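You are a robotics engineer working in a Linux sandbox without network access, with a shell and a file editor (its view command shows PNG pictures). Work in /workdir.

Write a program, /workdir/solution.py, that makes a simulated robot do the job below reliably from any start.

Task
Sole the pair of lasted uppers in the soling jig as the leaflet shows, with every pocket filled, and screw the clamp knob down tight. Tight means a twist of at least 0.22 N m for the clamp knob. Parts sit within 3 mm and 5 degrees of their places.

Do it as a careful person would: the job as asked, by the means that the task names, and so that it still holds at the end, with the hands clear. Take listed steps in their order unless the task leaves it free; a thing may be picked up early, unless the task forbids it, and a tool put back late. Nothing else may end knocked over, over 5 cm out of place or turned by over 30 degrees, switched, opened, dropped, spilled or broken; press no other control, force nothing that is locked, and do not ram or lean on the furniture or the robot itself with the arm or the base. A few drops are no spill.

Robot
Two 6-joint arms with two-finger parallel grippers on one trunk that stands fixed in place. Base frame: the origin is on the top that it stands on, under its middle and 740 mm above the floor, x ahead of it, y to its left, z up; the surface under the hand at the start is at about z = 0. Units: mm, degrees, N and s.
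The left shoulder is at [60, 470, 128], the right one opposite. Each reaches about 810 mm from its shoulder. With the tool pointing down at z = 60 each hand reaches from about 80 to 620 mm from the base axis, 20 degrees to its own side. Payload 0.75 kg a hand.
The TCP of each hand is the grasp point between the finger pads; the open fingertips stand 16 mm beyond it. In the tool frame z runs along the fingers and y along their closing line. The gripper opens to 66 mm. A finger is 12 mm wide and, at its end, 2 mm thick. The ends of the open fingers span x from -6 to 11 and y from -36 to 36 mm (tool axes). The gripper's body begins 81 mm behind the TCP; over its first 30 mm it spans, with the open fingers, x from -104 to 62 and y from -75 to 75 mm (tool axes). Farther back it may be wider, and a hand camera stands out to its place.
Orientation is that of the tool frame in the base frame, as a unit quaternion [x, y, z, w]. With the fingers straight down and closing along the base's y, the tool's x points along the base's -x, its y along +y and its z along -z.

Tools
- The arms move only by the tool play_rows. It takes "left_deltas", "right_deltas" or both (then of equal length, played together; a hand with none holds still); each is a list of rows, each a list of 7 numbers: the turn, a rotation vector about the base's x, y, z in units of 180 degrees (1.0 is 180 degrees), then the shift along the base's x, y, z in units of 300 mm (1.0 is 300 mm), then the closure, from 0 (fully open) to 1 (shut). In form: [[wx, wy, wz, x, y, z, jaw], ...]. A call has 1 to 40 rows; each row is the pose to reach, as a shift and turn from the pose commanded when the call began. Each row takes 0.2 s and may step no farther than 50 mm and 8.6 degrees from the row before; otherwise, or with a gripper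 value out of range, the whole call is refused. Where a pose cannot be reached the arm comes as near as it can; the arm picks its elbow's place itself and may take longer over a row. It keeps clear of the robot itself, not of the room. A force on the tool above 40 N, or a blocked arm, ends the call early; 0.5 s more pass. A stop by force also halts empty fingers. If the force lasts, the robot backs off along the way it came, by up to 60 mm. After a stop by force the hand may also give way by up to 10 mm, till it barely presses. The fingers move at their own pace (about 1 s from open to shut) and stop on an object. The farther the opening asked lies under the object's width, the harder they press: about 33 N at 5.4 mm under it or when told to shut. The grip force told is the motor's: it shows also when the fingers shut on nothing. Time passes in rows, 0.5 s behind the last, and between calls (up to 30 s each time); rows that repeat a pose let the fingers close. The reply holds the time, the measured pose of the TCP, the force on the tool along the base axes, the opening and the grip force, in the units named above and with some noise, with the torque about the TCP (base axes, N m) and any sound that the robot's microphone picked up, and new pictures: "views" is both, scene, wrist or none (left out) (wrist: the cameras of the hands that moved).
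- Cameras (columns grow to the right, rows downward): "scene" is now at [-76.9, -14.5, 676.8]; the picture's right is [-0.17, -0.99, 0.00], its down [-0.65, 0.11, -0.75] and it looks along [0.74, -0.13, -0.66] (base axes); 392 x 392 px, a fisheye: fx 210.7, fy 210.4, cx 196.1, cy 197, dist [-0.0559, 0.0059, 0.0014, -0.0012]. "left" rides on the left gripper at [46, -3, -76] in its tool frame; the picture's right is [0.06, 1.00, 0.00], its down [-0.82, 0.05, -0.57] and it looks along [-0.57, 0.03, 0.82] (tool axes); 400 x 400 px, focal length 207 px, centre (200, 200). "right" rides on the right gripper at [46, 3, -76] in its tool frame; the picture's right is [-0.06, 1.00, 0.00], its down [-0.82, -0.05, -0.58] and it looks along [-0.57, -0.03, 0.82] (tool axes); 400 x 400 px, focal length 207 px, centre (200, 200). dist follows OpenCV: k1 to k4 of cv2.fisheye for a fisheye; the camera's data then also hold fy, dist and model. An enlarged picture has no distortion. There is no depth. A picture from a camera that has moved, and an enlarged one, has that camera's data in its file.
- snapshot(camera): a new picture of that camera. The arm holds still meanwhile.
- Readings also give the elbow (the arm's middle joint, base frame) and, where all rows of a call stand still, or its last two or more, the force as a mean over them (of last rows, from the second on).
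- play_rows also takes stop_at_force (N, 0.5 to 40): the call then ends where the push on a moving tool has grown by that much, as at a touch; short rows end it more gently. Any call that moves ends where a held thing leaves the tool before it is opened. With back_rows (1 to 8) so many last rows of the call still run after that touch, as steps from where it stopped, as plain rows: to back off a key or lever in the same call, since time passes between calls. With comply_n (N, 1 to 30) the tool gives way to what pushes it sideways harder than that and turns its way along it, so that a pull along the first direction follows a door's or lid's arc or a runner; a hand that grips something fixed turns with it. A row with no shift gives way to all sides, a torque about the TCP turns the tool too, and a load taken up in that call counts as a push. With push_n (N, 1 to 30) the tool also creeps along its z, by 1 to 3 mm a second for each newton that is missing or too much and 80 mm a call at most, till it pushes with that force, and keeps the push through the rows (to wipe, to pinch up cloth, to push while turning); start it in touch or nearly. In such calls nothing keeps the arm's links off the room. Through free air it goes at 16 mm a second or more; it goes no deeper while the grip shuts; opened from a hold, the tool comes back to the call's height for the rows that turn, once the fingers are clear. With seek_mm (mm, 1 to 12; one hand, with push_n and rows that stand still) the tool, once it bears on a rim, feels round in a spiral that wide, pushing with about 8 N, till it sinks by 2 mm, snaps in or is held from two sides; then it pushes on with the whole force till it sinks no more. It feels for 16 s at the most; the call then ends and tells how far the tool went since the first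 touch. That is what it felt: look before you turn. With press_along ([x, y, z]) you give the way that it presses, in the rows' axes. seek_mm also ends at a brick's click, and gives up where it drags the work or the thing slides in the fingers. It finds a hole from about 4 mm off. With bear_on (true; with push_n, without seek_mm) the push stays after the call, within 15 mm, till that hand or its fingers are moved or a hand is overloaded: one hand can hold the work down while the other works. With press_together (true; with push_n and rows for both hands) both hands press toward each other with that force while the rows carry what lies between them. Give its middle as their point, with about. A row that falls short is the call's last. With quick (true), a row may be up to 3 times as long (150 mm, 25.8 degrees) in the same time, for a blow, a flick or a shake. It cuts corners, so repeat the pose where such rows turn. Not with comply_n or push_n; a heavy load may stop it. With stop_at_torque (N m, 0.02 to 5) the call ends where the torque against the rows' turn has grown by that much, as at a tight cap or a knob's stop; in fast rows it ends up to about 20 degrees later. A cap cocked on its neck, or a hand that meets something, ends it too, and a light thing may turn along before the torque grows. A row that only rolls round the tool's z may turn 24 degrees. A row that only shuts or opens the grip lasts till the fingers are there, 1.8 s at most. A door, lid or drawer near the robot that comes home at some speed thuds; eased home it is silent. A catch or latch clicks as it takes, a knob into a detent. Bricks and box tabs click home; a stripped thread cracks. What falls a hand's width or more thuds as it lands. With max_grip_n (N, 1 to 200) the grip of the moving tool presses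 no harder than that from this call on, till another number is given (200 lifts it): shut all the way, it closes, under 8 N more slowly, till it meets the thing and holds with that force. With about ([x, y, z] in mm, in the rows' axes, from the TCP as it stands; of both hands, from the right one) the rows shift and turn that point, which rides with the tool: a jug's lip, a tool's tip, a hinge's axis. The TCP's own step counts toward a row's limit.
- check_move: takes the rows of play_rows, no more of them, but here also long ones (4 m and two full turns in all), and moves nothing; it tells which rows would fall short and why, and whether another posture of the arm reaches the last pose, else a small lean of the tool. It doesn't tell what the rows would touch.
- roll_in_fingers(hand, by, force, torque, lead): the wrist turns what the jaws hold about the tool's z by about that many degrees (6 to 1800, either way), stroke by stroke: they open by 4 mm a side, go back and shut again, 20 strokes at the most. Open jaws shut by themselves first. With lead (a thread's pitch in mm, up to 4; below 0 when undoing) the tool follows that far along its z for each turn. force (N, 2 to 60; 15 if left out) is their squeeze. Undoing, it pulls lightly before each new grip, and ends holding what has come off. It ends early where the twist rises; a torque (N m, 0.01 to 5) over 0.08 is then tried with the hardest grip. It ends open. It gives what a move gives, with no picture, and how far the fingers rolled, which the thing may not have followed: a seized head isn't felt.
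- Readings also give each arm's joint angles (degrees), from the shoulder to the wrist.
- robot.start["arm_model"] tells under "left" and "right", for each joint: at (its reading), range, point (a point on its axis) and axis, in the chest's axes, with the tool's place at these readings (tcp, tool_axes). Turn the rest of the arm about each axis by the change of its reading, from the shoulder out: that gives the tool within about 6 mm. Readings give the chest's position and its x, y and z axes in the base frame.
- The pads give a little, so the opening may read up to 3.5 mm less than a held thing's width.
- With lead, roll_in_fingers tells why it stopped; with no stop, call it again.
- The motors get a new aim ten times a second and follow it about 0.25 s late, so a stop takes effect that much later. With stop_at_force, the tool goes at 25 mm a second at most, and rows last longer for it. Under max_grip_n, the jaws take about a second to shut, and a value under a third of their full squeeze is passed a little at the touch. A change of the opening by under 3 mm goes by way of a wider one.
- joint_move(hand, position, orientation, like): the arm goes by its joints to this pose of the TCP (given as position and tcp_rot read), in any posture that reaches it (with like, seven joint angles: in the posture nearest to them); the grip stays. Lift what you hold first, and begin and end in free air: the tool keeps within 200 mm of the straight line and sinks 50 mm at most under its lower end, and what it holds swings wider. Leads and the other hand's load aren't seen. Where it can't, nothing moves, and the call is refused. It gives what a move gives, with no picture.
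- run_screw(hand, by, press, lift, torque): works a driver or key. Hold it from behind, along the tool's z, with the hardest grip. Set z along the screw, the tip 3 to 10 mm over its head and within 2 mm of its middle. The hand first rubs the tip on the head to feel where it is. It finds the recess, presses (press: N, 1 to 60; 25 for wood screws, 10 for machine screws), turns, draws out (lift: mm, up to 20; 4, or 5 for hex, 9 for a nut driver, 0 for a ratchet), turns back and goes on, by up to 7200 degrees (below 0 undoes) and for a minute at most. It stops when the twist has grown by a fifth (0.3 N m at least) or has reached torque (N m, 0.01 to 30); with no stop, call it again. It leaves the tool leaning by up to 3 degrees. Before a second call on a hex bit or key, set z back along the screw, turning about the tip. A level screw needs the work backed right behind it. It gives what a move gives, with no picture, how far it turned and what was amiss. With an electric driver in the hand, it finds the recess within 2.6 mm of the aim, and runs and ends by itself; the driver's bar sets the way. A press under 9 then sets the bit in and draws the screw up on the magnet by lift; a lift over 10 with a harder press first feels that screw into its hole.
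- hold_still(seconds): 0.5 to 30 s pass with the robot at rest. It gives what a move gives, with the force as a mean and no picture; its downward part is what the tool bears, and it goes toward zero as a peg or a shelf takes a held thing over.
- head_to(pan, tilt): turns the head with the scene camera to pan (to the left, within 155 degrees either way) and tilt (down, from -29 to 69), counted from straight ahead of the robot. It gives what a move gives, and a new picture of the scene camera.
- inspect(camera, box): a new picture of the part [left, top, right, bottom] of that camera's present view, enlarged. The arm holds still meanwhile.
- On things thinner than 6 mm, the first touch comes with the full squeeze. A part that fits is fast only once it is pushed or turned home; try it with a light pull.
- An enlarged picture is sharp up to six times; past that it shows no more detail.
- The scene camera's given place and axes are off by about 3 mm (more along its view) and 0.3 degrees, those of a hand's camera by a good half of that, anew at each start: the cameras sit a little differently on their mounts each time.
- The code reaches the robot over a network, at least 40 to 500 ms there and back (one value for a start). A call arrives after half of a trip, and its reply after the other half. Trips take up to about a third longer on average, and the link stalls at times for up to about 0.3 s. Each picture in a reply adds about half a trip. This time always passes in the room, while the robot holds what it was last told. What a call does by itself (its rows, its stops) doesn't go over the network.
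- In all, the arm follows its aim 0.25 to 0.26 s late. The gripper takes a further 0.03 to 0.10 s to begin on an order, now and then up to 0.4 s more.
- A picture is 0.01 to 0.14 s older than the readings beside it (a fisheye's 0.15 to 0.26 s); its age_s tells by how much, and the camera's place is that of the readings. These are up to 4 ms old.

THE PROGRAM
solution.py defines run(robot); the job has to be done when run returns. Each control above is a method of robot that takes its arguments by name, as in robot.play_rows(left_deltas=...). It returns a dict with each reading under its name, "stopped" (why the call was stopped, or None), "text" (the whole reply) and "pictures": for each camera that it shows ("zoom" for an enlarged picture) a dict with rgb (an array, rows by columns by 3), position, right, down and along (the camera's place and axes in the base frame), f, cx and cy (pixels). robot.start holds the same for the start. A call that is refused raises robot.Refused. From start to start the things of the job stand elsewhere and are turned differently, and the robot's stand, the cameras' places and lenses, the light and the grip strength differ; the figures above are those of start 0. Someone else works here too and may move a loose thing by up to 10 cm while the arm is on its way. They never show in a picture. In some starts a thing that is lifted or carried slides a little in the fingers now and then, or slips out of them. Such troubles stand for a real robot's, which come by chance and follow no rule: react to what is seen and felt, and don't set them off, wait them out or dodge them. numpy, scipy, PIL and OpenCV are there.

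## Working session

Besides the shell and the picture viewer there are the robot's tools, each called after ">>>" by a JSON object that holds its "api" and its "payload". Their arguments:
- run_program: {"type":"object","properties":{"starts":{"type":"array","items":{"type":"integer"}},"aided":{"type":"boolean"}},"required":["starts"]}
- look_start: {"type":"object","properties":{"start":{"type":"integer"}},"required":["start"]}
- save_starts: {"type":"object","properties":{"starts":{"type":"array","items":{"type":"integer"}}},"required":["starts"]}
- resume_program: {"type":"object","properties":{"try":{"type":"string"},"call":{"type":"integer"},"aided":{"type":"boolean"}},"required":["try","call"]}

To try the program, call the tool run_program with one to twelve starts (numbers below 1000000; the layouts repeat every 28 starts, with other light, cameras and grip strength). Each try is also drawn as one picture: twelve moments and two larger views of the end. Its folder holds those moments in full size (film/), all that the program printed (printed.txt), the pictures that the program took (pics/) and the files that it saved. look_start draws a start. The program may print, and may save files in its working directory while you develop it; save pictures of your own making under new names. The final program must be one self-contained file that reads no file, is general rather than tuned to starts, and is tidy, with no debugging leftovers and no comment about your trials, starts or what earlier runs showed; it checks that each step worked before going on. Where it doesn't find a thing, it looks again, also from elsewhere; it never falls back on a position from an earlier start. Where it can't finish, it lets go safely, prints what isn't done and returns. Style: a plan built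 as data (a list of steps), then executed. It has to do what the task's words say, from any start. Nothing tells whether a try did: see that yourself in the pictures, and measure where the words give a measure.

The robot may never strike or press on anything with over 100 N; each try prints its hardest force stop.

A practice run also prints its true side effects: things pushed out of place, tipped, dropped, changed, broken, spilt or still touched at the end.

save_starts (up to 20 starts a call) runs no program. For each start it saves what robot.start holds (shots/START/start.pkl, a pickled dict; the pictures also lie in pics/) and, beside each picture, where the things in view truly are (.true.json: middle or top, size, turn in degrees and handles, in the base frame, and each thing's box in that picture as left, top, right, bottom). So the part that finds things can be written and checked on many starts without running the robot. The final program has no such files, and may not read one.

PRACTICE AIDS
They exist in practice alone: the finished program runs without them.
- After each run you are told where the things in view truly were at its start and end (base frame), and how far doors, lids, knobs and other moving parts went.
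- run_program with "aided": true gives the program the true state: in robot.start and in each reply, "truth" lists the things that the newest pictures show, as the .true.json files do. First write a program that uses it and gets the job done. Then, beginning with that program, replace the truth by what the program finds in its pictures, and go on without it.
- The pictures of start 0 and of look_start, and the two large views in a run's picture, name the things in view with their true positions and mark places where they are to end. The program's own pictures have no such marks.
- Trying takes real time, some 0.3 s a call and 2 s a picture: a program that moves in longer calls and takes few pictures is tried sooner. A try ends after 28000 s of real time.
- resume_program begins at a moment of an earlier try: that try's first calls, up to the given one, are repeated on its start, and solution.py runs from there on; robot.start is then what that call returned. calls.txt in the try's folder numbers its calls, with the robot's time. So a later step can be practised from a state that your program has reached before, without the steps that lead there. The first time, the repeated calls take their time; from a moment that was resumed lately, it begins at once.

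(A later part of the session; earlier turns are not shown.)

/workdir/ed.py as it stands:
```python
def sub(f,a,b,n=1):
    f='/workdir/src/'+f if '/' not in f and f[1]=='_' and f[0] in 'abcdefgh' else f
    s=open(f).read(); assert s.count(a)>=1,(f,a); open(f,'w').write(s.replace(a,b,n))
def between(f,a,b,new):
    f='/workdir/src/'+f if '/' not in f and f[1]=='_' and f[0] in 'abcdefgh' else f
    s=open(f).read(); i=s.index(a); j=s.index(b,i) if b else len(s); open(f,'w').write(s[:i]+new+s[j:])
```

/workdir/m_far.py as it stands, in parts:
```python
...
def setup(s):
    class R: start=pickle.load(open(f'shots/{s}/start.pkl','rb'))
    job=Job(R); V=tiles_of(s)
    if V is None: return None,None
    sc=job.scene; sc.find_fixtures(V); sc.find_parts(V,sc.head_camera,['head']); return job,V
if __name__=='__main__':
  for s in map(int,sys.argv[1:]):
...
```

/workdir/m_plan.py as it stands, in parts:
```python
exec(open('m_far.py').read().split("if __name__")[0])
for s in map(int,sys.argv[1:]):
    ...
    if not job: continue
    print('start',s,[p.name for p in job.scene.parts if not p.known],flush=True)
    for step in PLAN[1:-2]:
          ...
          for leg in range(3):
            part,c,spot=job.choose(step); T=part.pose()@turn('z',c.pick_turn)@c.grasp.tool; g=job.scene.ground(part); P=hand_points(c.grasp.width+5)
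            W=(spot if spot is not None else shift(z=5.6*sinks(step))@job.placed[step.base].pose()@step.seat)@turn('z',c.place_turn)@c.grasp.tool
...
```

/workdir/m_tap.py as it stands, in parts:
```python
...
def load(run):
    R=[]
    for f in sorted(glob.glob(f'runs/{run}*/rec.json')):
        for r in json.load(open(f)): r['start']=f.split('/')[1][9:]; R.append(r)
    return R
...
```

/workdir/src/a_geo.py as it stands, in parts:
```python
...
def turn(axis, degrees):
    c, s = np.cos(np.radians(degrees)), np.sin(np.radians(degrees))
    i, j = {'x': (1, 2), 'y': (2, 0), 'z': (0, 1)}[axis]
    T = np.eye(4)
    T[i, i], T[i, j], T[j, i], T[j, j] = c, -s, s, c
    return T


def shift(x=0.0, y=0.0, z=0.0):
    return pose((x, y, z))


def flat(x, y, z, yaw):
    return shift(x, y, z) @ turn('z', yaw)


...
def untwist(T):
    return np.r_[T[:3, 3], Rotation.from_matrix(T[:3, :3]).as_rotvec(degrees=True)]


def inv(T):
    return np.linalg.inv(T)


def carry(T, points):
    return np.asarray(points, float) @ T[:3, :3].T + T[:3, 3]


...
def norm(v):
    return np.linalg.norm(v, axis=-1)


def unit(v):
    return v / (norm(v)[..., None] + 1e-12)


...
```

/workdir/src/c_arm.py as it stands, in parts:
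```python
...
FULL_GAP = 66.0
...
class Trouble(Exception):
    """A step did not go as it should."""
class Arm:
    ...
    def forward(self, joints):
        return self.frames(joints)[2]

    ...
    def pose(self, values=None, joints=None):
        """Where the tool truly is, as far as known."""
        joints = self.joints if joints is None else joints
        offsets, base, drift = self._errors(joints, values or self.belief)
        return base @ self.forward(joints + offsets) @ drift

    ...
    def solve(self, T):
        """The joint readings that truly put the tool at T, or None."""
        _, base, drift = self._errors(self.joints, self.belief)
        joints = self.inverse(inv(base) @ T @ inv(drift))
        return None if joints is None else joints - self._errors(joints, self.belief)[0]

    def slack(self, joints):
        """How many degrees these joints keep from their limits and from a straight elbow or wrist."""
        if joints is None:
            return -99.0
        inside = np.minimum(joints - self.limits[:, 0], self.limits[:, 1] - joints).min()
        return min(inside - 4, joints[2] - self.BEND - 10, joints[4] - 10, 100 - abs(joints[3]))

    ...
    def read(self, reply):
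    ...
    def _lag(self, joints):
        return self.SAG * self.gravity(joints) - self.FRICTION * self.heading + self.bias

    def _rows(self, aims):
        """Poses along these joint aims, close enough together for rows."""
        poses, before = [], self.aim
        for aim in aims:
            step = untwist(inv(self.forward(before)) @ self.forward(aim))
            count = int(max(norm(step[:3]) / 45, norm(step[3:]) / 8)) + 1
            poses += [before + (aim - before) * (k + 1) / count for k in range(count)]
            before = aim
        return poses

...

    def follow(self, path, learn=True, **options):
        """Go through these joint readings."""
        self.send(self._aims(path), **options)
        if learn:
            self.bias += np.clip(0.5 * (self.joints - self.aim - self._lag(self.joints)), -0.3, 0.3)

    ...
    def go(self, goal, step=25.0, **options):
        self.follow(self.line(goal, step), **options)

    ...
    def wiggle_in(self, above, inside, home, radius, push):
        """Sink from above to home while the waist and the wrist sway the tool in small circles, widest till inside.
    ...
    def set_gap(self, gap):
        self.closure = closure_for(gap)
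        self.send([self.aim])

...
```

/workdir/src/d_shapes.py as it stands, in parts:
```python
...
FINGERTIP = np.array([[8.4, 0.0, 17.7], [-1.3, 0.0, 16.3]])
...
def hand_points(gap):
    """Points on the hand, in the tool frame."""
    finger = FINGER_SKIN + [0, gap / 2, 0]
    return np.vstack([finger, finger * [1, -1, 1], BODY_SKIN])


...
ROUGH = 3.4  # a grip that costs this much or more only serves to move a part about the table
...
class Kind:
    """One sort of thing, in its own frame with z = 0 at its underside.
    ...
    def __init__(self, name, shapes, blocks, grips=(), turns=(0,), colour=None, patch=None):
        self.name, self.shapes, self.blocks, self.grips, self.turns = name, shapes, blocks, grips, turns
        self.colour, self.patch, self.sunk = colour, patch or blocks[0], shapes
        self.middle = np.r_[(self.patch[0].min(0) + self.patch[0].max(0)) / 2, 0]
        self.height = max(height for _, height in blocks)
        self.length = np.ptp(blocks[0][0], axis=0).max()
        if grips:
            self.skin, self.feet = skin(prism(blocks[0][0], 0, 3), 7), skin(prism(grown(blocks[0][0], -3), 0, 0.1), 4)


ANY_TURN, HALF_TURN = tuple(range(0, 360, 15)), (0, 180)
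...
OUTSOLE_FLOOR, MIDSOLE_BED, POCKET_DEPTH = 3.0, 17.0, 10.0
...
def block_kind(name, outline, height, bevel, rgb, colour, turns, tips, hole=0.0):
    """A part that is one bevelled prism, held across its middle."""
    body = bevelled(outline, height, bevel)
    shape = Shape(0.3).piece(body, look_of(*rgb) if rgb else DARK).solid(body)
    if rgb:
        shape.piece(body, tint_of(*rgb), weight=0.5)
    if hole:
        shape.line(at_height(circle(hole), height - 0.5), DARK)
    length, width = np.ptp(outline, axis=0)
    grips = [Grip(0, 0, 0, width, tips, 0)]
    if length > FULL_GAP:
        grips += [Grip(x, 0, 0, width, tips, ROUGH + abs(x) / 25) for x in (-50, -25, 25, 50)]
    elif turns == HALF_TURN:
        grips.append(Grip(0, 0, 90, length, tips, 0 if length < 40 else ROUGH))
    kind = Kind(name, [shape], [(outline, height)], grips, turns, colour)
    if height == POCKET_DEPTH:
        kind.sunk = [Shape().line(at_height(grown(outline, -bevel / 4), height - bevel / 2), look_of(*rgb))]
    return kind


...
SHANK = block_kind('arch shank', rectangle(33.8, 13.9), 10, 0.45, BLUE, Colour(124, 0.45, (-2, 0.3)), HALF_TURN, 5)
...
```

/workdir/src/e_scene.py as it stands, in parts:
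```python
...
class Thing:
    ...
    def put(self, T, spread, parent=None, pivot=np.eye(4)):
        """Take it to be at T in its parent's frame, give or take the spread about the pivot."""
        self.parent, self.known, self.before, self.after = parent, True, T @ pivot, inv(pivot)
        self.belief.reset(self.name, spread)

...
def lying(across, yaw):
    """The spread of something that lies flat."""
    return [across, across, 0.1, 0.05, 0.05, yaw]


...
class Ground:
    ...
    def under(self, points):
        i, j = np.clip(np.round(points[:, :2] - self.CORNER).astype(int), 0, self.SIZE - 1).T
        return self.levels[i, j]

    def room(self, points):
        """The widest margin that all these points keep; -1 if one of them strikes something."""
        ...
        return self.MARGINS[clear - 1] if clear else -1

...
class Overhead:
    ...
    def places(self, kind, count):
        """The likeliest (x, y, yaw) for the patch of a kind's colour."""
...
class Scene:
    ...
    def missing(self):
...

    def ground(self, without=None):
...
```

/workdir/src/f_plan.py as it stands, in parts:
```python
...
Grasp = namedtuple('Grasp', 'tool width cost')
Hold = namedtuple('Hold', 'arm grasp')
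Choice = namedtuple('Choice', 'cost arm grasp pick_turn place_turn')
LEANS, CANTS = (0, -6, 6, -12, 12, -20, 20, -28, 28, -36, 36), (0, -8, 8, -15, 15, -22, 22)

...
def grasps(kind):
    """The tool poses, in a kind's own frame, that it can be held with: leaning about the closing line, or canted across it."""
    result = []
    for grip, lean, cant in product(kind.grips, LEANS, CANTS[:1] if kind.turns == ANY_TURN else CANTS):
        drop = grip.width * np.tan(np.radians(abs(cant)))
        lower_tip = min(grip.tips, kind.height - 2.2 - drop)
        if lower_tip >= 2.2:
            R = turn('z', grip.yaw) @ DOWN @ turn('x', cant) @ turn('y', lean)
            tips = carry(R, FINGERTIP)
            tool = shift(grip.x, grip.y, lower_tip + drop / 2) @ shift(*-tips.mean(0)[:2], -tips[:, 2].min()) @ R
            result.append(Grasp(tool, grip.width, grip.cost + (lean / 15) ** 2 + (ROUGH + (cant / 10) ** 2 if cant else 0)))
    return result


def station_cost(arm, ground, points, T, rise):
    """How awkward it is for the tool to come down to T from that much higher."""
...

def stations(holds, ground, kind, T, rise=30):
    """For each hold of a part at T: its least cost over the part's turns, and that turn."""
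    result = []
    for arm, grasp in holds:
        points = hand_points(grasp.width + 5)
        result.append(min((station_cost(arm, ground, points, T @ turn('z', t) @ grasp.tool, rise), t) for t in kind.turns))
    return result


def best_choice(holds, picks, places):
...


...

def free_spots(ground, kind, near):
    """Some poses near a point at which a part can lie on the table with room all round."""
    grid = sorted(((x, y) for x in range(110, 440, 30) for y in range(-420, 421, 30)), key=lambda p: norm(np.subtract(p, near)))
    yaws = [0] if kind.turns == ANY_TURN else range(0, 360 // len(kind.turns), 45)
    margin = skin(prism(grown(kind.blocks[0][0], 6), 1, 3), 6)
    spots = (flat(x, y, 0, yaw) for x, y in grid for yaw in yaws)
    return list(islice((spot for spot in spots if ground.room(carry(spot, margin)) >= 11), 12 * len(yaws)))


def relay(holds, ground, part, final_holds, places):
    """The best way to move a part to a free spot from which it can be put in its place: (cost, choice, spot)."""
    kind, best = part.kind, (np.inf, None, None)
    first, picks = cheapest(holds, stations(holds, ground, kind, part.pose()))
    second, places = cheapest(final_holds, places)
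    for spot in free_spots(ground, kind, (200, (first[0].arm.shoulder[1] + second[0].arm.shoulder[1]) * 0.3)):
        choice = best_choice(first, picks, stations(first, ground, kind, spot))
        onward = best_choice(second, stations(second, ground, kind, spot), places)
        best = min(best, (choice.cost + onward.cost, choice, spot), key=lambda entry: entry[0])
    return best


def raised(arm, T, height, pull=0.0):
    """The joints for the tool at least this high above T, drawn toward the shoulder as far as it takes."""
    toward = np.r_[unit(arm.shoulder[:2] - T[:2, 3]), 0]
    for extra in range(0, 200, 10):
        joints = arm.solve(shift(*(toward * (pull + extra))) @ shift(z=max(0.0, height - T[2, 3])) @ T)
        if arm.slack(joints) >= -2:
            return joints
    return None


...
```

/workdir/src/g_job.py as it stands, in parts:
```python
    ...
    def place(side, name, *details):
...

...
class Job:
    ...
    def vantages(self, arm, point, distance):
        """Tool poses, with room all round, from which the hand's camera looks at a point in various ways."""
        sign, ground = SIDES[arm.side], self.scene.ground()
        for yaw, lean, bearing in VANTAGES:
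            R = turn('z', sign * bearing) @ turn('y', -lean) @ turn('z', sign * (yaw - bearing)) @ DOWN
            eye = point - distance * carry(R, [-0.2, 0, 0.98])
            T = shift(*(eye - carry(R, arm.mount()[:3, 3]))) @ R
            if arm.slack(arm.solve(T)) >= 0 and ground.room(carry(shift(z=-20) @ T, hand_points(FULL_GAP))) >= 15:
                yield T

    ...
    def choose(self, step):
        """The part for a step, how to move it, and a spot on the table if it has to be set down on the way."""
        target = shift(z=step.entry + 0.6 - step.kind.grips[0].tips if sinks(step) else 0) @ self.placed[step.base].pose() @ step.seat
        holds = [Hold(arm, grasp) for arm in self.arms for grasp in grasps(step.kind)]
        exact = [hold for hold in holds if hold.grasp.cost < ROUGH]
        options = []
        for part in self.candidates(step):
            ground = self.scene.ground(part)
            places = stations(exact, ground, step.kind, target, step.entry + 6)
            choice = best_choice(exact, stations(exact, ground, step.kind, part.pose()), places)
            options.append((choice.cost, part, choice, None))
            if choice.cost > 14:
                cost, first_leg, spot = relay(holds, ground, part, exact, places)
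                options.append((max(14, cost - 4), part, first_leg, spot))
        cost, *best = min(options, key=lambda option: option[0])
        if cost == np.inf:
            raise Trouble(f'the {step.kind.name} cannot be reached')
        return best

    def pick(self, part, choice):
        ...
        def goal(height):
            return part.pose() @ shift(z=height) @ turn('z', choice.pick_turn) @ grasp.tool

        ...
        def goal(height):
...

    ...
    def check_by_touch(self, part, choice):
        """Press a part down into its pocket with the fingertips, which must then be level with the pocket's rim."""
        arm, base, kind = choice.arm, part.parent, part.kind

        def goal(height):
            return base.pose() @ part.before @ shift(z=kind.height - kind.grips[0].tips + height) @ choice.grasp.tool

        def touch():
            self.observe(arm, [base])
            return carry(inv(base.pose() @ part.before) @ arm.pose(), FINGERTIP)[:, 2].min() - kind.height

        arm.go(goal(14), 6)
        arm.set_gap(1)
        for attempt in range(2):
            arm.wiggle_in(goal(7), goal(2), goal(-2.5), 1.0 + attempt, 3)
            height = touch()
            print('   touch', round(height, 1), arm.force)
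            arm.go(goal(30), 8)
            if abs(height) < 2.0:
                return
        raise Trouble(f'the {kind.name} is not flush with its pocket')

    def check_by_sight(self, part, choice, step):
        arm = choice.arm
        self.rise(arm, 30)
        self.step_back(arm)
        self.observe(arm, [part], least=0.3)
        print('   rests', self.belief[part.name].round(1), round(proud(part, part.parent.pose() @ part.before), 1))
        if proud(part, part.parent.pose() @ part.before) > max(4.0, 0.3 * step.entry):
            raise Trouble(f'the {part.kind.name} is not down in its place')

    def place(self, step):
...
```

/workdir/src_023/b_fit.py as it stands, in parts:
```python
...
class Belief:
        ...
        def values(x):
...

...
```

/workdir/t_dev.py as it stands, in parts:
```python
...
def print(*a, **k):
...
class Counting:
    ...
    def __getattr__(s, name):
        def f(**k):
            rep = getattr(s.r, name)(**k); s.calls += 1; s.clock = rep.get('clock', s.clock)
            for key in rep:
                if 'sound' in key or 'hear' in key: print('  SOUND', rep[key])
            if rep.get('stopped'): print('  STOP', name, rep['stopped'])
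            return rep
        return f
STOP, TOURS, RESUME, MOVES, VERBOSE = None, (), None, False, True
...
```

View /tmp/m.png

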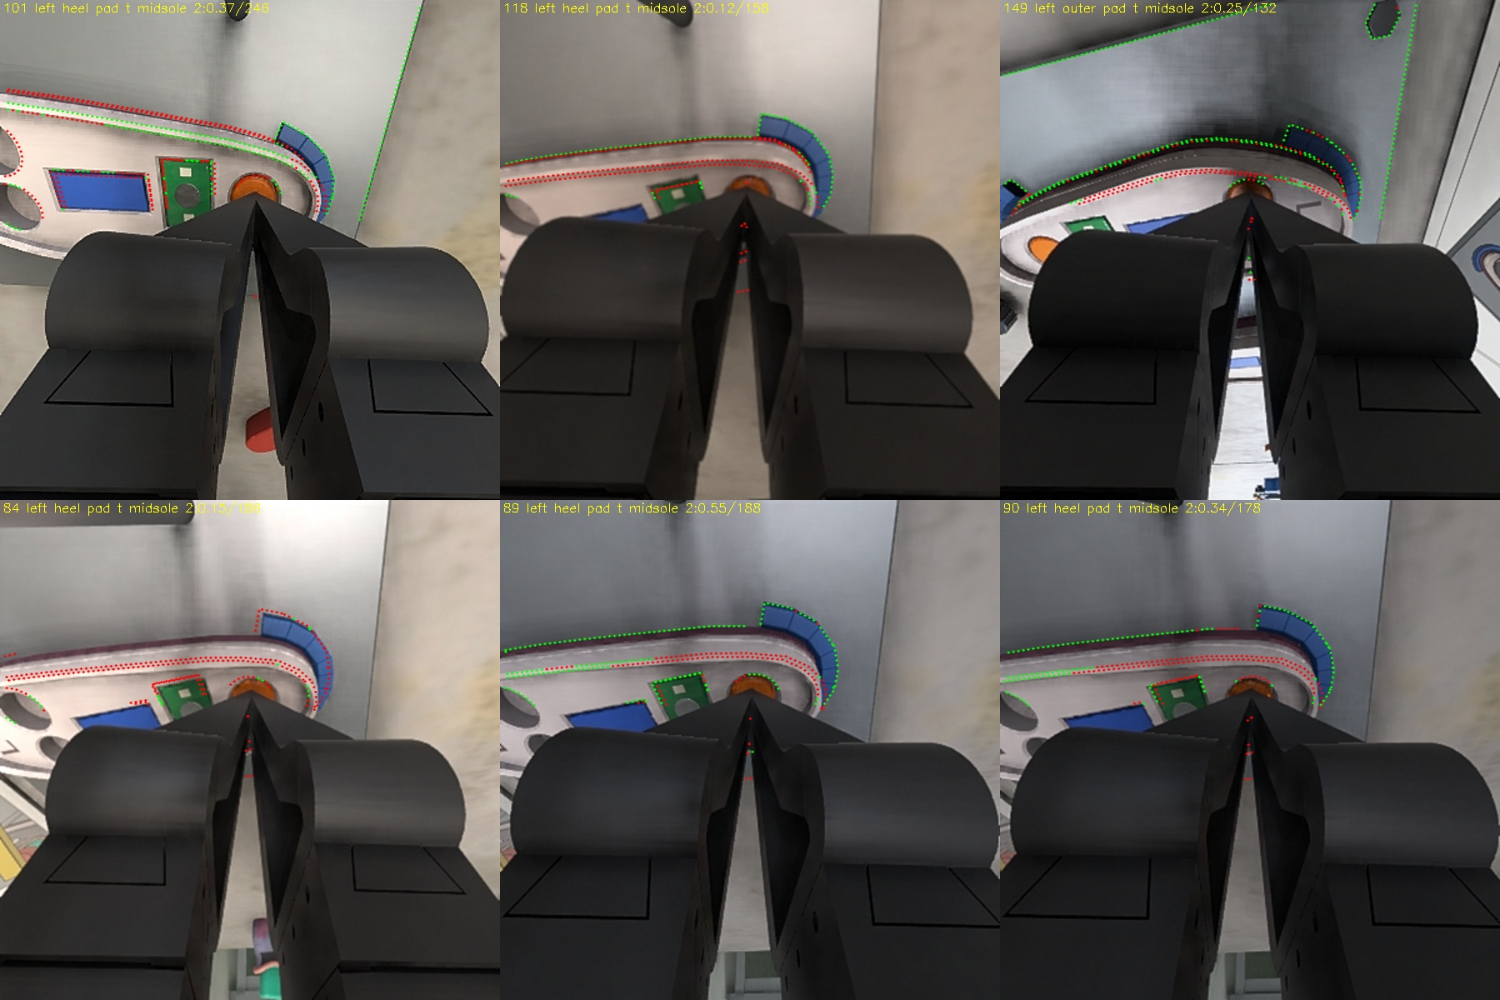

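```bash
cd /workdir; grep -n -E "search|found|reached|choice" runs/024_start1/out.txt | cut -c1-160 | head -30; python - <<'EOF'
import pickle,numpy as np,cv2,json
np.set_printoptions(precision=1,suppress=True)
L=pickle.load(open('runs/024_start1/log.pkl','rb'))
last=[l for l in L if l['n']>0][-1]
for n,(k,T) in last['things'].items():
    if k in('leaflet','jig','arch shank'): print(n,T[:3,3],np.degrees(np.arctan2(T[1,0],T[0,0])).round(1))
S=[l for l in L if l['n']==-2]; t=[l for l in L if l['n']==-1][0]['tiles'][3]
cv2.imwrite('/tmp/m.png',np.hstack([cv2.resize(S[0]['view']['rgb'][...,::-1],(800,800),interpolation=cv2.INTER_CUBIC),cv2.resize(t['rgb'][...,::-1],(800,800))]))
print([th for th in json.load(open('shots/1/pics/000_scene.true.json'))['things'] if 'leaf' in th['name'] or 'shank' in th['name']])
EOF
```

```text
2:  found: missing ['arch shank 5'] raised []
13:  found: missing [] raised []
14:  L11 search
16:  choice left outsole 0 [431. 175.] left cost 3.2 w 56 lean 0 
28:  choice right outsole 1 [ 374. -214.] right cost 2.8 w 56 lean 6 
40:  choice left midsole 2 [448. 265.] left cost 3.1 w 56 lean 0 
55:  choice right midsole 3 [ 453. -341.] right cost 2.8 w 56 lean 0 
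67:  choice arch shank 4 [327. 321.] left cost 2.8 w 34 lean 0 
87:right arch shank: the arch shank cannot be reached
88:  found: missing ['arch shank 5'] raised []
89:  found: missing [] raised []
90:  L50 search
92:right arch shank: the arch shank cannot be reached
93:  found: missing ['arch shank 5'] raised []
94:  found: missing [] raised []
95:  L51 search
97:right arch shank: the arch shank cannot be reached
98:  found: missing ['arch shank 5'] raised []
99:  found: missing [] raised []
100:  L52 search
102:right arch shank: the arch shank cannot be reached
103:  found: missing ['arch shank 5'] raised []
104:  found: missing [] raised []
105:  L53 search
107:right arch shank: the arch shank cannot be reached
108:  found: missing ['arch shank 5'] raised []
109:  found: missing [] raised []
110:  L54 search
112:right arch shank: the arch shank cannot be reached
jig [410.1 -20.2   0.1] 0.1
leaflet [544.7 -49.1   0.3] 1.5
arch shank 4 [417.3  40.   22.9] 0.1
arch shank 5 [ 696.7 -292.5   -0. ] -69.2
[{'name': 'arch shank', 'centre': [328.0, 321.0, 5.0], 'size': [34.0, 14.0, 10.0], 'yaw': 180.0, 'tilt': 0, 'foot_top_z': [0.0, 10.0]}, {'name': 'arch shank', 'centre': [695.0, -295.0, 5.0], 'size': [34.0, 14.0, 10.0], 'yaw': -70.0, 'tilt': 0, 'foot_top_z': [0.0, 10.0]}]
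```

View /tmp/m.png

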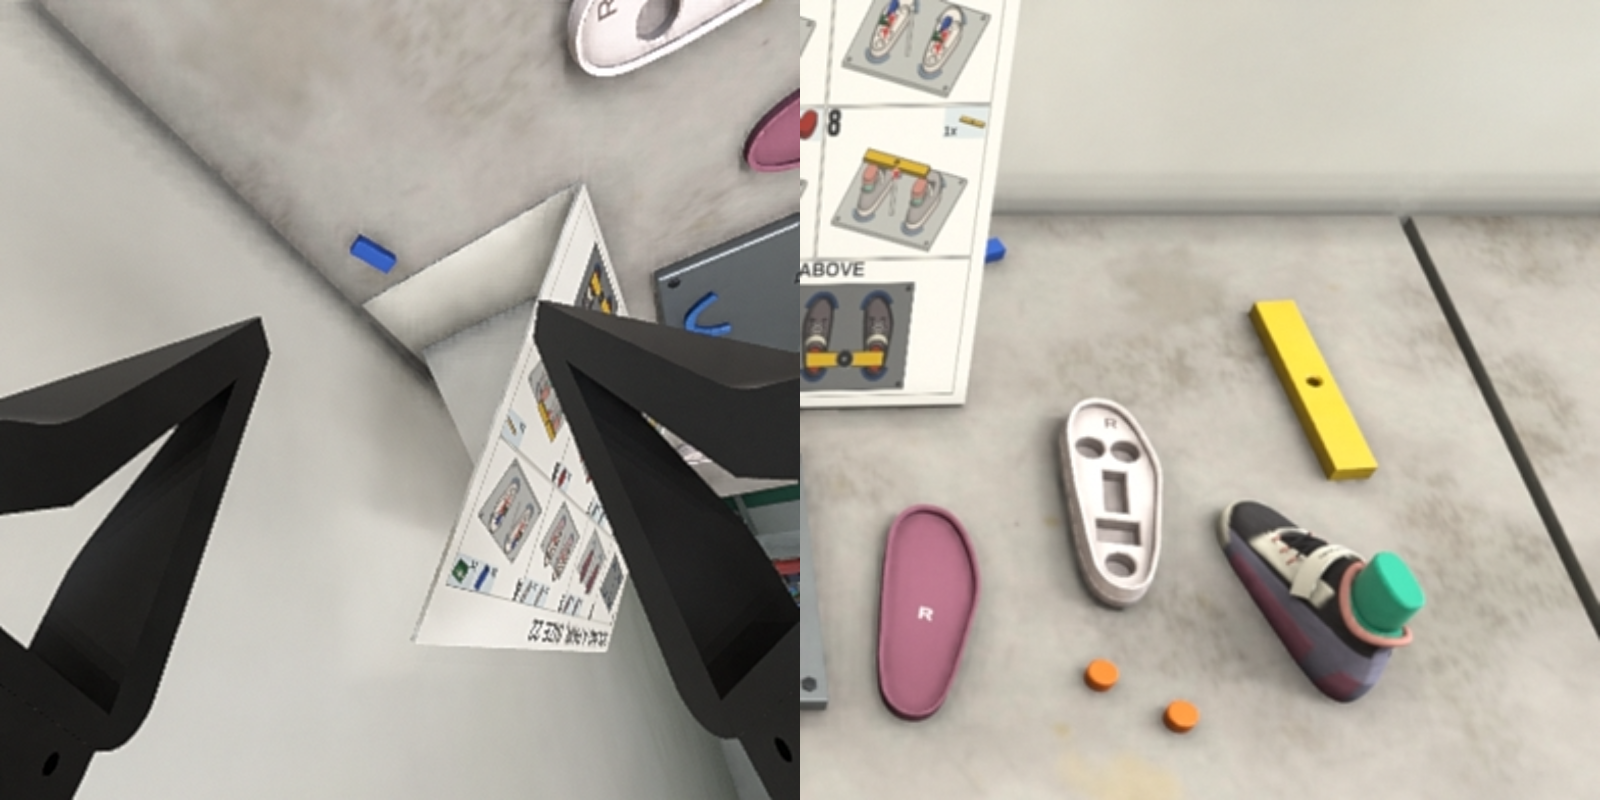

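```bash
cd /workdir; cat > /tmp/e1.py <<'EOF'
from ed import *
between('c_arm.py', "    def _rows(self, aims):", "    def follow(self, path", '''    def _steps(self, before, aim):
        """Joint aims from before (left out) to aim, close enough together for rows."""
        step = untwist(inv(self.forward(before)) @ self.forward(aim))
        if norm(step[:3]) < 48 and norm(step[3:]) < 8.3 and np.abs(aim - before).max() < 30:
            return [aim]
        return self._steps(before, (before + aim) / 2) + self._steps((before + aim) / 2, aim)

    def _rows(self, aims):
        start = self.forward(self.aim)
        rows = [[*(untwist(T @ inv(start))[3:] / 180), *((T - start)[:3, 3] / 300), self.closure] for T in map(self.forward, aims)]
        return {self.side + '_deltas': np.array(rows).tolist()}

    def barred(self, T):
        """Whether the robot keeps the tool from coming to T, as too near to its own body."""
        for post, far in ((self.shoulder[:2], 235), (np.zeros(2), 150)):
            if norm(post - T[:2, 3]) < far:
                joints = self.solve(shift(*(3 * unit(post - T[:2, 3])), -2) @ T)
                return 'no clear posture' in self.robot.check_move(**self._rows([joints - self._lag(joints)]))['text']
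        return False

    def send(self, aims, **options):
        """Play joint aims as rows."""
        aims = [step for before, aim in zip([self.aim] + aims, aims) for step in self._steps(before, aim)]
        for first in range(0, len(aims), 40):
            chunk = aims[first:first + 40]
            self.read(self.robot.play_rows(**self._rows(chunk), **options))
            self.aim = chunk[-1]
            if self.reply['stopped'] or norm((self.forward(self.joints) - self.forward(self.aim))[:3, 3]) > 45:
                self.aim, self.synced = self.joints, False
                raise Trouble('the move ended early: ' + str(self.reply['stopped'] or 'the arm fell short'))

''')
sub('f_plan.py', "min(grip.tips, kind.height - 2.2 - drop)\n        if lower_tip >= 2.2:", "min(grip.tips, kind.height - 2.2 - drop)\n        if lower_tip >= 2.0:")
sub('f_plan.py', """        result.append(min((station_cost(arm, ground, points, T @ turn('z', t) @ grasp.tool, rise), t) for t in kind.turns))
""", """        ways = sorted((station_cost(arm, ground, points, T @ turn('z', t) @ grasp.tool, rise), t) for t in kind.turns)
        result.append(next((way for way in ways if way[0] == np.inf or not arm.barred(T @ turn('z', way[1]) @ grasp.tool)), (np.inf, 0)))
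""")
sub('f_plan.py', "for x in range(110, 440, 30) for y in range(-420, 421, 30)), key", "for x in range(155, 440, 30) for y in range(-420, 421, 30)\n                   if np.hypot(x - 60, abs(y) - 470) > 240), key")
sub('g_job.py', """                options.append((max(14, cost - 4), part, first_leg, spot))
""", """                options.append((max(14, cost - 4), part, first_leg, spot))
            if choice.cost < 6:
                break
""")
between('g_job.py', "        def touch():", "    def check_by_sight", '''        arm.go(goal(14), 6)
        arm.set_gap(1)
        for attempt in range(3):
            arm.wiggle_in(goal(7), goal(2), goal(-2.5), 1.0 + 0.6 * attempt, 3 + attempt)
            height = carry(inv(base.pose() @ part.before) @ arm.pose(), FINGERTIP)[:, 2].min() - kind.height
            print('   touch', round(height, 1), arm.force)
            arm.go(goal(20), 8)
            if -5 < height < 2.0:
                return
        raise Trouble(f'the {kind.name} is not flush with its pocket')

''')
sub('d_shapes.py', """    kind = Kind(name, [shape], [(outline, height)], grips, turns, colour)
""", """    if height == POCKET_DEPTH:
        grips += [grip._replace(tips=height, cost=ROUGH + 3) for grip in grips]
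    kind = Kind(name, [shape], [(outline, height)], grips, turns, colour)
""")
EOF
python /tmp/e1.py; cat > m_one.py <<'EOF'
exec(open('m_far.py').read().split("if __name__")[0])
job,V=setup(1); job.robot.check_move=lambda **k: {'text':''}
p=job.scene.missing()[0]; p.put(flat(696.7,-292.5,0,-69.2),lying(1,1))
holds=[Hold(job.arms[1],g) for g in grasps(SHANK)]; ground=job.scene.ground(p)
for arm,g in holds:
    for t in (0,180):
        T=p.pose()@turn('z',t)@g.tool; sl=arm.slack(arm.solve(T)); r=ground.room(carry(T,hand_points(g.width+5)))
        if sl>-3 and r>=0: print(g.width,round(g.cost,1),'cant',round(np.degrees(np.arcsin(T[2,1]))),'tilt',round(np.degrees(np.arccos(-T[2,2]))),'slack',round(sl,1),round(arm.slack(arm.solve(shift(z=30)@T)),1),'room',r)
EOF
python m_one.py
```

```text
(no output)
```

```bash
cd /workdir; cat dev.py | head -12; cat >> m_one.py <<'EOF'
print('leaf',job.scene.leaflet.pose()[:2,3])
arm=job.arms[1]
for g in grasps(SHANK):
    for t in (0,180):
        T=p.pose()@turn('z',t)@g.tool; sl=arm.slack(arm.solve(T)); P=carry(T,hand_points(g.width+5))
        if sl>-3 and g.cost<20:
            bad=ground.under(P)[:,0]>P[:,2]
            if bad.sum()<150: print(g.width,round(g.cost,1),'cant',round(np.degrees(np.arcsin(T[2,1]))),'tilt',round(np.degrees(np.arccos(-T[2,2]))),'slack',round(sl,1),bad.sum(),P[bad].min(0).round(),P[bad].max(0).round())
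EOF
python m_one.py
```

```text
import pickle,glob,json,sys,time
for f in sorted(glob.glob('/workdir/src/*.py')):
    exec(compile(open(f).read(),f,'exec'))
np.set_printoptions(precision=2,suppress=True,linewidth=200)
def draw(view,items,scale=2):
    im=cv2.resize(np.clip(view.rgb[...,::-1],0,255).astype(np.uint8),None,fx=scale,fy=scale,interpolation=cv2.INTER_CUBIC)
    for px,col in items:
        for u in px: cv2.circle(im,tuple(np.round(((u+.5)*scale-.5)*16).astype(int)),14,col,-1,cv2.LINE_AA,4)
    return im
def sheet(ims,cols,path='/tmp/m.png'):
    S=max(max(i.shape[:2]) for i in ims); o=[]
    for i in ims:
leaf [544.74 -49.14]
13.9 8.2 cant 22 tilt 22 slack 9.6 53 [ 624. -304.   75.] [ 741. -243.  119.]
13.9 8.4 cant 22 tilt 23 slack 10.2 91 [ 622. -259.   70.] [ 724. -234.  145.]
13.9 8.4 cant -22 tilt 23 slack 8.7 114 [ 601. -306.  104.] [ 743. -210.  168.]
13.9 8.4 cant 22 tilt 23 slack 8.1 27 [ 638. -316.   80.] [ 746. -252.  126.]
13.9 8.9 cant -22 tilt 25 slack 6.6 79 [ 608. -321.  109.] [ 747. -223.  170.]
13.9 8.9 cant 22 tilt 25 slack 5.7 20 [ 740. -331.  106.] [ 750. -302.  139.]
13.9 10.0 cant -22 tilt 29 slack 1.7 65 [ 614. -340.  102.] [ 753. -242.  170.]
13.9 10.0 cant 22 tilt 29 slack -0.1 48 [ 740. -431.   72.] [ 756. -300.  139.]
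33.8 5.8 cant -8 tilt 21 slack 1.0 78 [ 614. -259.   71.] [ 685. -238.  137.]
33.8 7.5 cant 8 tilt 29 slack 13.8 101 [ 613. -326.   87.] [ 755. -240.  180.]
33.8 3.5 cant 0 tilt 28 slack -0.8 146 [ 598. -260.   55.] [ 673. -230.  124.]
33.8 7.5 cant -8 tilt 29 slack 5.0 61 [ 603. -260.   81.] [ 653. -242.  133.]
33.8 5.8 cant 0 tilt 36 slack 20.0 110 [ 596. -260.   65.] [ 667. -232.  123.]
33.8 9.8 cant 8 tilt 37 slack 19.2 55 [ 604. -260.   79.] [ 651. -244.  133.]
33.8 5.8 cant 0 tilt 36 slack 2.5 98 [ 592. -260.   58.] [ 665. -234.  117.]
33.8 9.8 cant -8 tilt 37 slack 11.5 46 [ 599. -260.   73.] [ 642. -246.  127.]
13.9 14.6 cant 22 tilt 22 slack 9.6 53 [ 624. -304.   75.] [ 741. -243.  119.]
13.9 14.8 cant 22 tilt 23 slack 10.2 91 [ 622. -259.   70.] [ 724. -234.  145.]
13.9 14.8 cant -22 tilt 23 slack 8.7 114 [ 601. -306.  104.] [ 743. -210.  168.]
13.9 14.8 cant 22 tilt 23 slack 8.1 27 [ 638. -316.   80.] [ 746. -252.  126.]
13.9 15.3 cant -22 tilt 25 slack 6.6 79 [ 608. -321.  109.] [ 747. -223.  170.]
13.9 15.3 cant 22 tilt 25 slack 5.7 20 [ 740. -331.  106.] [ 750. -302.  139.]
13.9 16.4 cant -22 tilt 29 slack 1.7 65 [ 614. -340.  102.] [ 753. -242.  170.]
13.9 16.4 cant 22 tilt 29 slack -0.1 48 [ 740. -431.   72.] [ 756. -300.  139.]
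33.8 12.2 cant -8 tilt 21 slack 1.0 78 [ 614. -259.   71.] [ 685. -238.  137.]
33.8 13.9 cant 8 tilt 29 slack 13.8 101 [ 613. -326.   87.] [ 755. -240.  180.]
33.8 9.9 cant 0 tilt 28 slack -0.8 143 [ 599. -260.   57.] [ 673. -230.  126.]
33.8 13.9 cant -8 tilt 29 slack 5.0 61 [ 603. -260.   81.] [ 653. -242.  133.]
33.8 12.2 cant 0 tilt 36 slack 20.3 109 [ 599. -260.   68.] [ 667. -232.  126.]
33.8 16.2 cant 8 tilt 37 slack 19.2 55 [ 604. -260.   79.] [ 651. -244.  133.]
33.8 12.2 cant 0 tilt 36 slack 2.4 97 [ 592. -260.   61.] [ 665. -234.  120.]
33.8 16.2 cant -8 tilt 37 slack 11.5 46 [ 599. -260.   73.] [ 642. -246.  127.]
```

```bash
cd /workdir; cat > m_one.py <<'EOF'
exec(open('m_far.py').read().split("if __name__")[0])
job,V=setup(1); job.robot.check_move=lambda **k: {'text':''}
p=job.scene.missing()[0]; p.put(flat(696.7,-292.5,0,-69.2),lying(1,1))
arm=job.arms[1]; ground=job.scene.ground(p)
for g in grasps(SHANK):
  if g.cost<13:
    for t in (0,180):
      for s in (0,-12,12,-20,20,-30,30):
        T=p.pose()@turn('z',t+s)@g.tool; sl=arm.slack(arm.solve(T)); r=ground.room(carry(T,hand_points(g.width+5)))
        if sl>-1 and r>=0: print(g.width,round(g.cost,1),'skew',s,'cant',round(np.degrees(np.arcsin(T[2,1]))),'tilt',round(np.degrees(np.arccos(-T[2,2]))),'slack',round(sl,1),round(arm.slack(arm.solve(shift(z=30)@T)),1),'room',r)
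EOF
python m_one.py; cat m_wall2.py | head -30
```

```text
13.9 11.7 skew -30 cant 22 tilt 35 slack 15.3 17.4 room 6
33.8 7.5 skew 20 cant -8 tilt 29 slack 8.6 9.9 room 0
33.8 5.8 skew 30 cant 0 tilt 36 slack 13.6 15.5 room 0
33.8 5.8 skew 30 cant 0 tilt 36 slack 14.3 16.4 room 6
33.8 9.8 skew 30 cant 8 tilt 37 slack 18.1 20.4 room 4
33.8 9.8 skew 20 cant -8 tilt 37 slack 14.4 16.5 room 8
33.8 12.2 skew 30 cant 0 tilt 36 slack 13.8 15.7 room 0
33.8 12.2 skew 30 cant 0 tilt 36 slack 14.5 16.6 room 6
exec(open('m_far.py').read().split("if __name__")[0])
for s in range(19):
    V=tiles_of(s); st=pickle.load(open(f'lay/{s}.pkl','rb')); J=st['jig']; out=[]
    xs=np.arange(300,372,2.)
    for v,ys in ((V[3],np.arange(-560,-330,6.)),(V[5],np.arange(330,560,6.))):
        prof=np.array([np.median(v.colours(v.pixels(carry(inv(v.given)@J,np.c_[np.full(len(ys),x),ys-J[1,3],np.zeros(len(ys))]))).mean(1)) for x in xs])
        out.append((xs[prof.argmin()],round(prof.min()/prof[:5].mean(),2)))
    print(s,round(J[0,3]),round(yaw_of(J),1),[(int(a),float(b)) for a,b in out],'abs',round(J[0,3]+out[0][0]))
```

```bash
cd /workdir; cat > /tmp/e2.py <<'EOF'
from ed import *
sub('f_plan.py', """Hold = namedtuple('Hold', 'arm grasp')
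Choice = namedtuple('Choice', 'cost arm grasp pick_turn place_turn')
""", """Choice = namedtuple('Choice', 'cost arm grasp turn tool place_turn', defaults=[None] * 5)
NO_CHOICE = Choice(np.inf)
""")
between('f_plan.py', "def stations(", "def free_spots(", '''def by_cost(choices):
    return sorted((choice for choice in choices if choice.cost < np.inf), key=lambda choice: choice.cost)


def stations(holds, ground, kind, T, rise=30, skews=(0,)):
    """The ways in which these holds (arm, grasp) fit a part at T. Fingers that come askew square the part as they close."""
    found = []
    for arm, grasp in holds:
        points = hand_points(grasp.width + 5)
        for angle, skew in product(kind.turns, skews):
            tool = T @ turn('z', angle + skew) @ grasp.tool
            found.append(Choice(grasp.cost + abs(skew) / 5 + station_cost(arm, ground, points, tool, rise), arm, grasp, angle + skew, tool))
    return by_cost(found)


def pairings(picks, places):
    """The ways to pick a part up with a hold that also serves to put it down."""
    best = {(place.arm, id(place.grasp)): place for place in reversed(places)}
    pairs = ((pick, best.get((pick.arm, id(pick.grasp)), NO_CHOICE)) for pick in picks)
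    return by_cost(pick._replace(cost=pick.cost + place.cost - pick.grasp.cost, place_turn=place.turn) for pick, place in pairs)


def permitted(choices):
    return (choice for choice in choices if not choice.arm.barred(choice.tool))


def holds_in(choices):
    return list({(choice.arm, id(choice.grasp)): (choice.arm, choice.grasp) for choice in choices}.values())


''')
between('f_plan.py', "def relay(", "def raised(", '''def relay(holds, ground, part, places):
    """The best way to move a part to a free spot from which it can be put in its place: (cost, choice, spot)."""
    kind, best = part.kind, (np.inf, None, None)
    picks = list(islice(permitted(stations(holds, ground, kind, part.pose(), skews=kind.skews)), 4))
    if picks and places:
        for spot in free_spots(ground, kind, (200, (picks[0].arm.shoulder[1] + places[0].arm.shoulder[1]) * 0.3)):
            first = pairings(picks, stations(holds_in(picks), ground, kind, spot))
            second = pairings(stations(holds_in(places)[:4], ground, kind, spot), places)
            if first and second and first[0].cost + second[0].cost < best[0]:
                best = first[0].cost + second[0].cost, first[0], spot
    return best


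''')
sub('g_job.py', "holds = [Hold(arm, grasp) for arm in self.arms for grasp in grasps(step.kind)]\n        exact = [hold for hold in holds if hold.grasp.cost < ROUGH]",
 "holds = list(product(self.arms, grasps(step.kind)))\n        exact = [(arm, grasp) for arm, grasp in holds if grasp.cost < ROUGH]")
sub('g_job.py', "choice = best_choice(exact, stations(exact, ground, step.kind, part.pose()), places)", "choice = next(permitted(pairings(stations(exact, ground, step.kind, part.pose()), places)), NO_CHOICE)")
sub('g_job.py', "relay(holds, ground, part, exact, places)", "relay(holds, ground, part, places)")
import re
s=open('src/g_job.py').read().replace('choice.pick_turn','choice.turn'); open('src/g_job.py','w').write(s)
sub('d_shapes.py', "        self.length = np.ptp(blocks[0][0], axis=0).max()\n", "        self.length = np.ptp(blocks[0][0], axis=0).max()\n        self.skews = (0, -20, 20) if turns == HALF_TURN and self.length < 50 else (0,)\n")
s=open('m_plan.py').read().replace('c.pick_turn','c.turn').replace("    print('start'","    job.robot.check_move=lambda **k: {'text':''}\n    for p in job.scene.missing(): p.put(flat(696.7,-292.5,0,-69.2),lying(1,1))\n    print('start'"); open('m_plan.py','w').write(s)
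EOF
python /tmp/e2.py; grep -n "ROUGH" src/*.py | cut -c1-170; time python m_plan.py 1 3 2>&1 | cut -c1-200
```

```text
src/d_shapes.py:42:ROUGH = 3.4  # a grip that costs this much or more only serves to move a part about the table
src/d_shapes.py:192:        grips += [Grip(x, 0, 0, width, tips, ROUGH + abs(x) / 25) for x in (-50, -25, 25, 50)]
src/d_shapes.py:194:        grips.append(Grip(0, 0, 90, length, tips, 0 if length < 40 else ROUGH))
src/d_shapes.py:196:        grips += [grip._replace(tips=height, cost=ROUGH + 3) for grip in grips]
src/f_plan.py:22:            result.append(Grasp(tool, grip.width, grip.cost + (lean / 15) ** 2 + (ROUGH + (cant / 10) ** 2 if cant else 0)))
src/g_job.py:228:        exact = [(arm, grasp) for arm, grasp in holds if grasp.cost < ROUGH]
start 1 []
  right arch shank  right cost 17.3 lean 37 cant  -8 x -2 w 34 room 8,15 slack 14,51 [ 688. -302.] RELAY [ 215. -210.] 1.5s
  right heel light  right cost  9.9 lean 12 cant  -0 x 7 w 26 room 6,1 slack 19,24 [ 148. -378.]  0.1s
  right upper       left  cost  2.4 lean  0 cant  -0 x -40 w 18 room 15,15 slack 44,39 [510. 449.] RELAY [155. -30.] 1.4s
  right cap         left  cost  2.5 lean  0 cant  -0 x 4 w 28 room 15,15 slack 41,35 [160. 135.] RELAY [155.   0.] 2.7s
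start 3 []
  press bar         right cost  7.8 lean 10 cant   8 x 5 w 28 room 15,15 slack 8,49 [ 661. -329.] RELAY [ 215. -210.] 1.1s
real	0m49.589s
user	0m50.127s
sys	0m0.788s
```

```bash
cd /workdir; cat > /tmp/e3.py <<'EOF'
from ed import *
sub('f_plan.py', "range(155, 440, 30)", "range(185, 440, 30)")
sub('g_job.py', "hand_points(FULL_GAP))) >= 15:\n                yield T", "hand_points(FULL_GAP))) >= 15 and not arm.barred(T):\n                yield T")
s=open('t_dev.py').read().replace("            return rep\n","            if name == 'play_rows' and 'short' in rep['text']: print('  SHORT', [l for l in rep['text'].split('\\n') if 'short' in l])\n            return rep\n"); open('t_dev.py','w').write(s)
EOF
python /tmp/e3.py; python mk.py t_dev.py
```

```text
1913 lines
```

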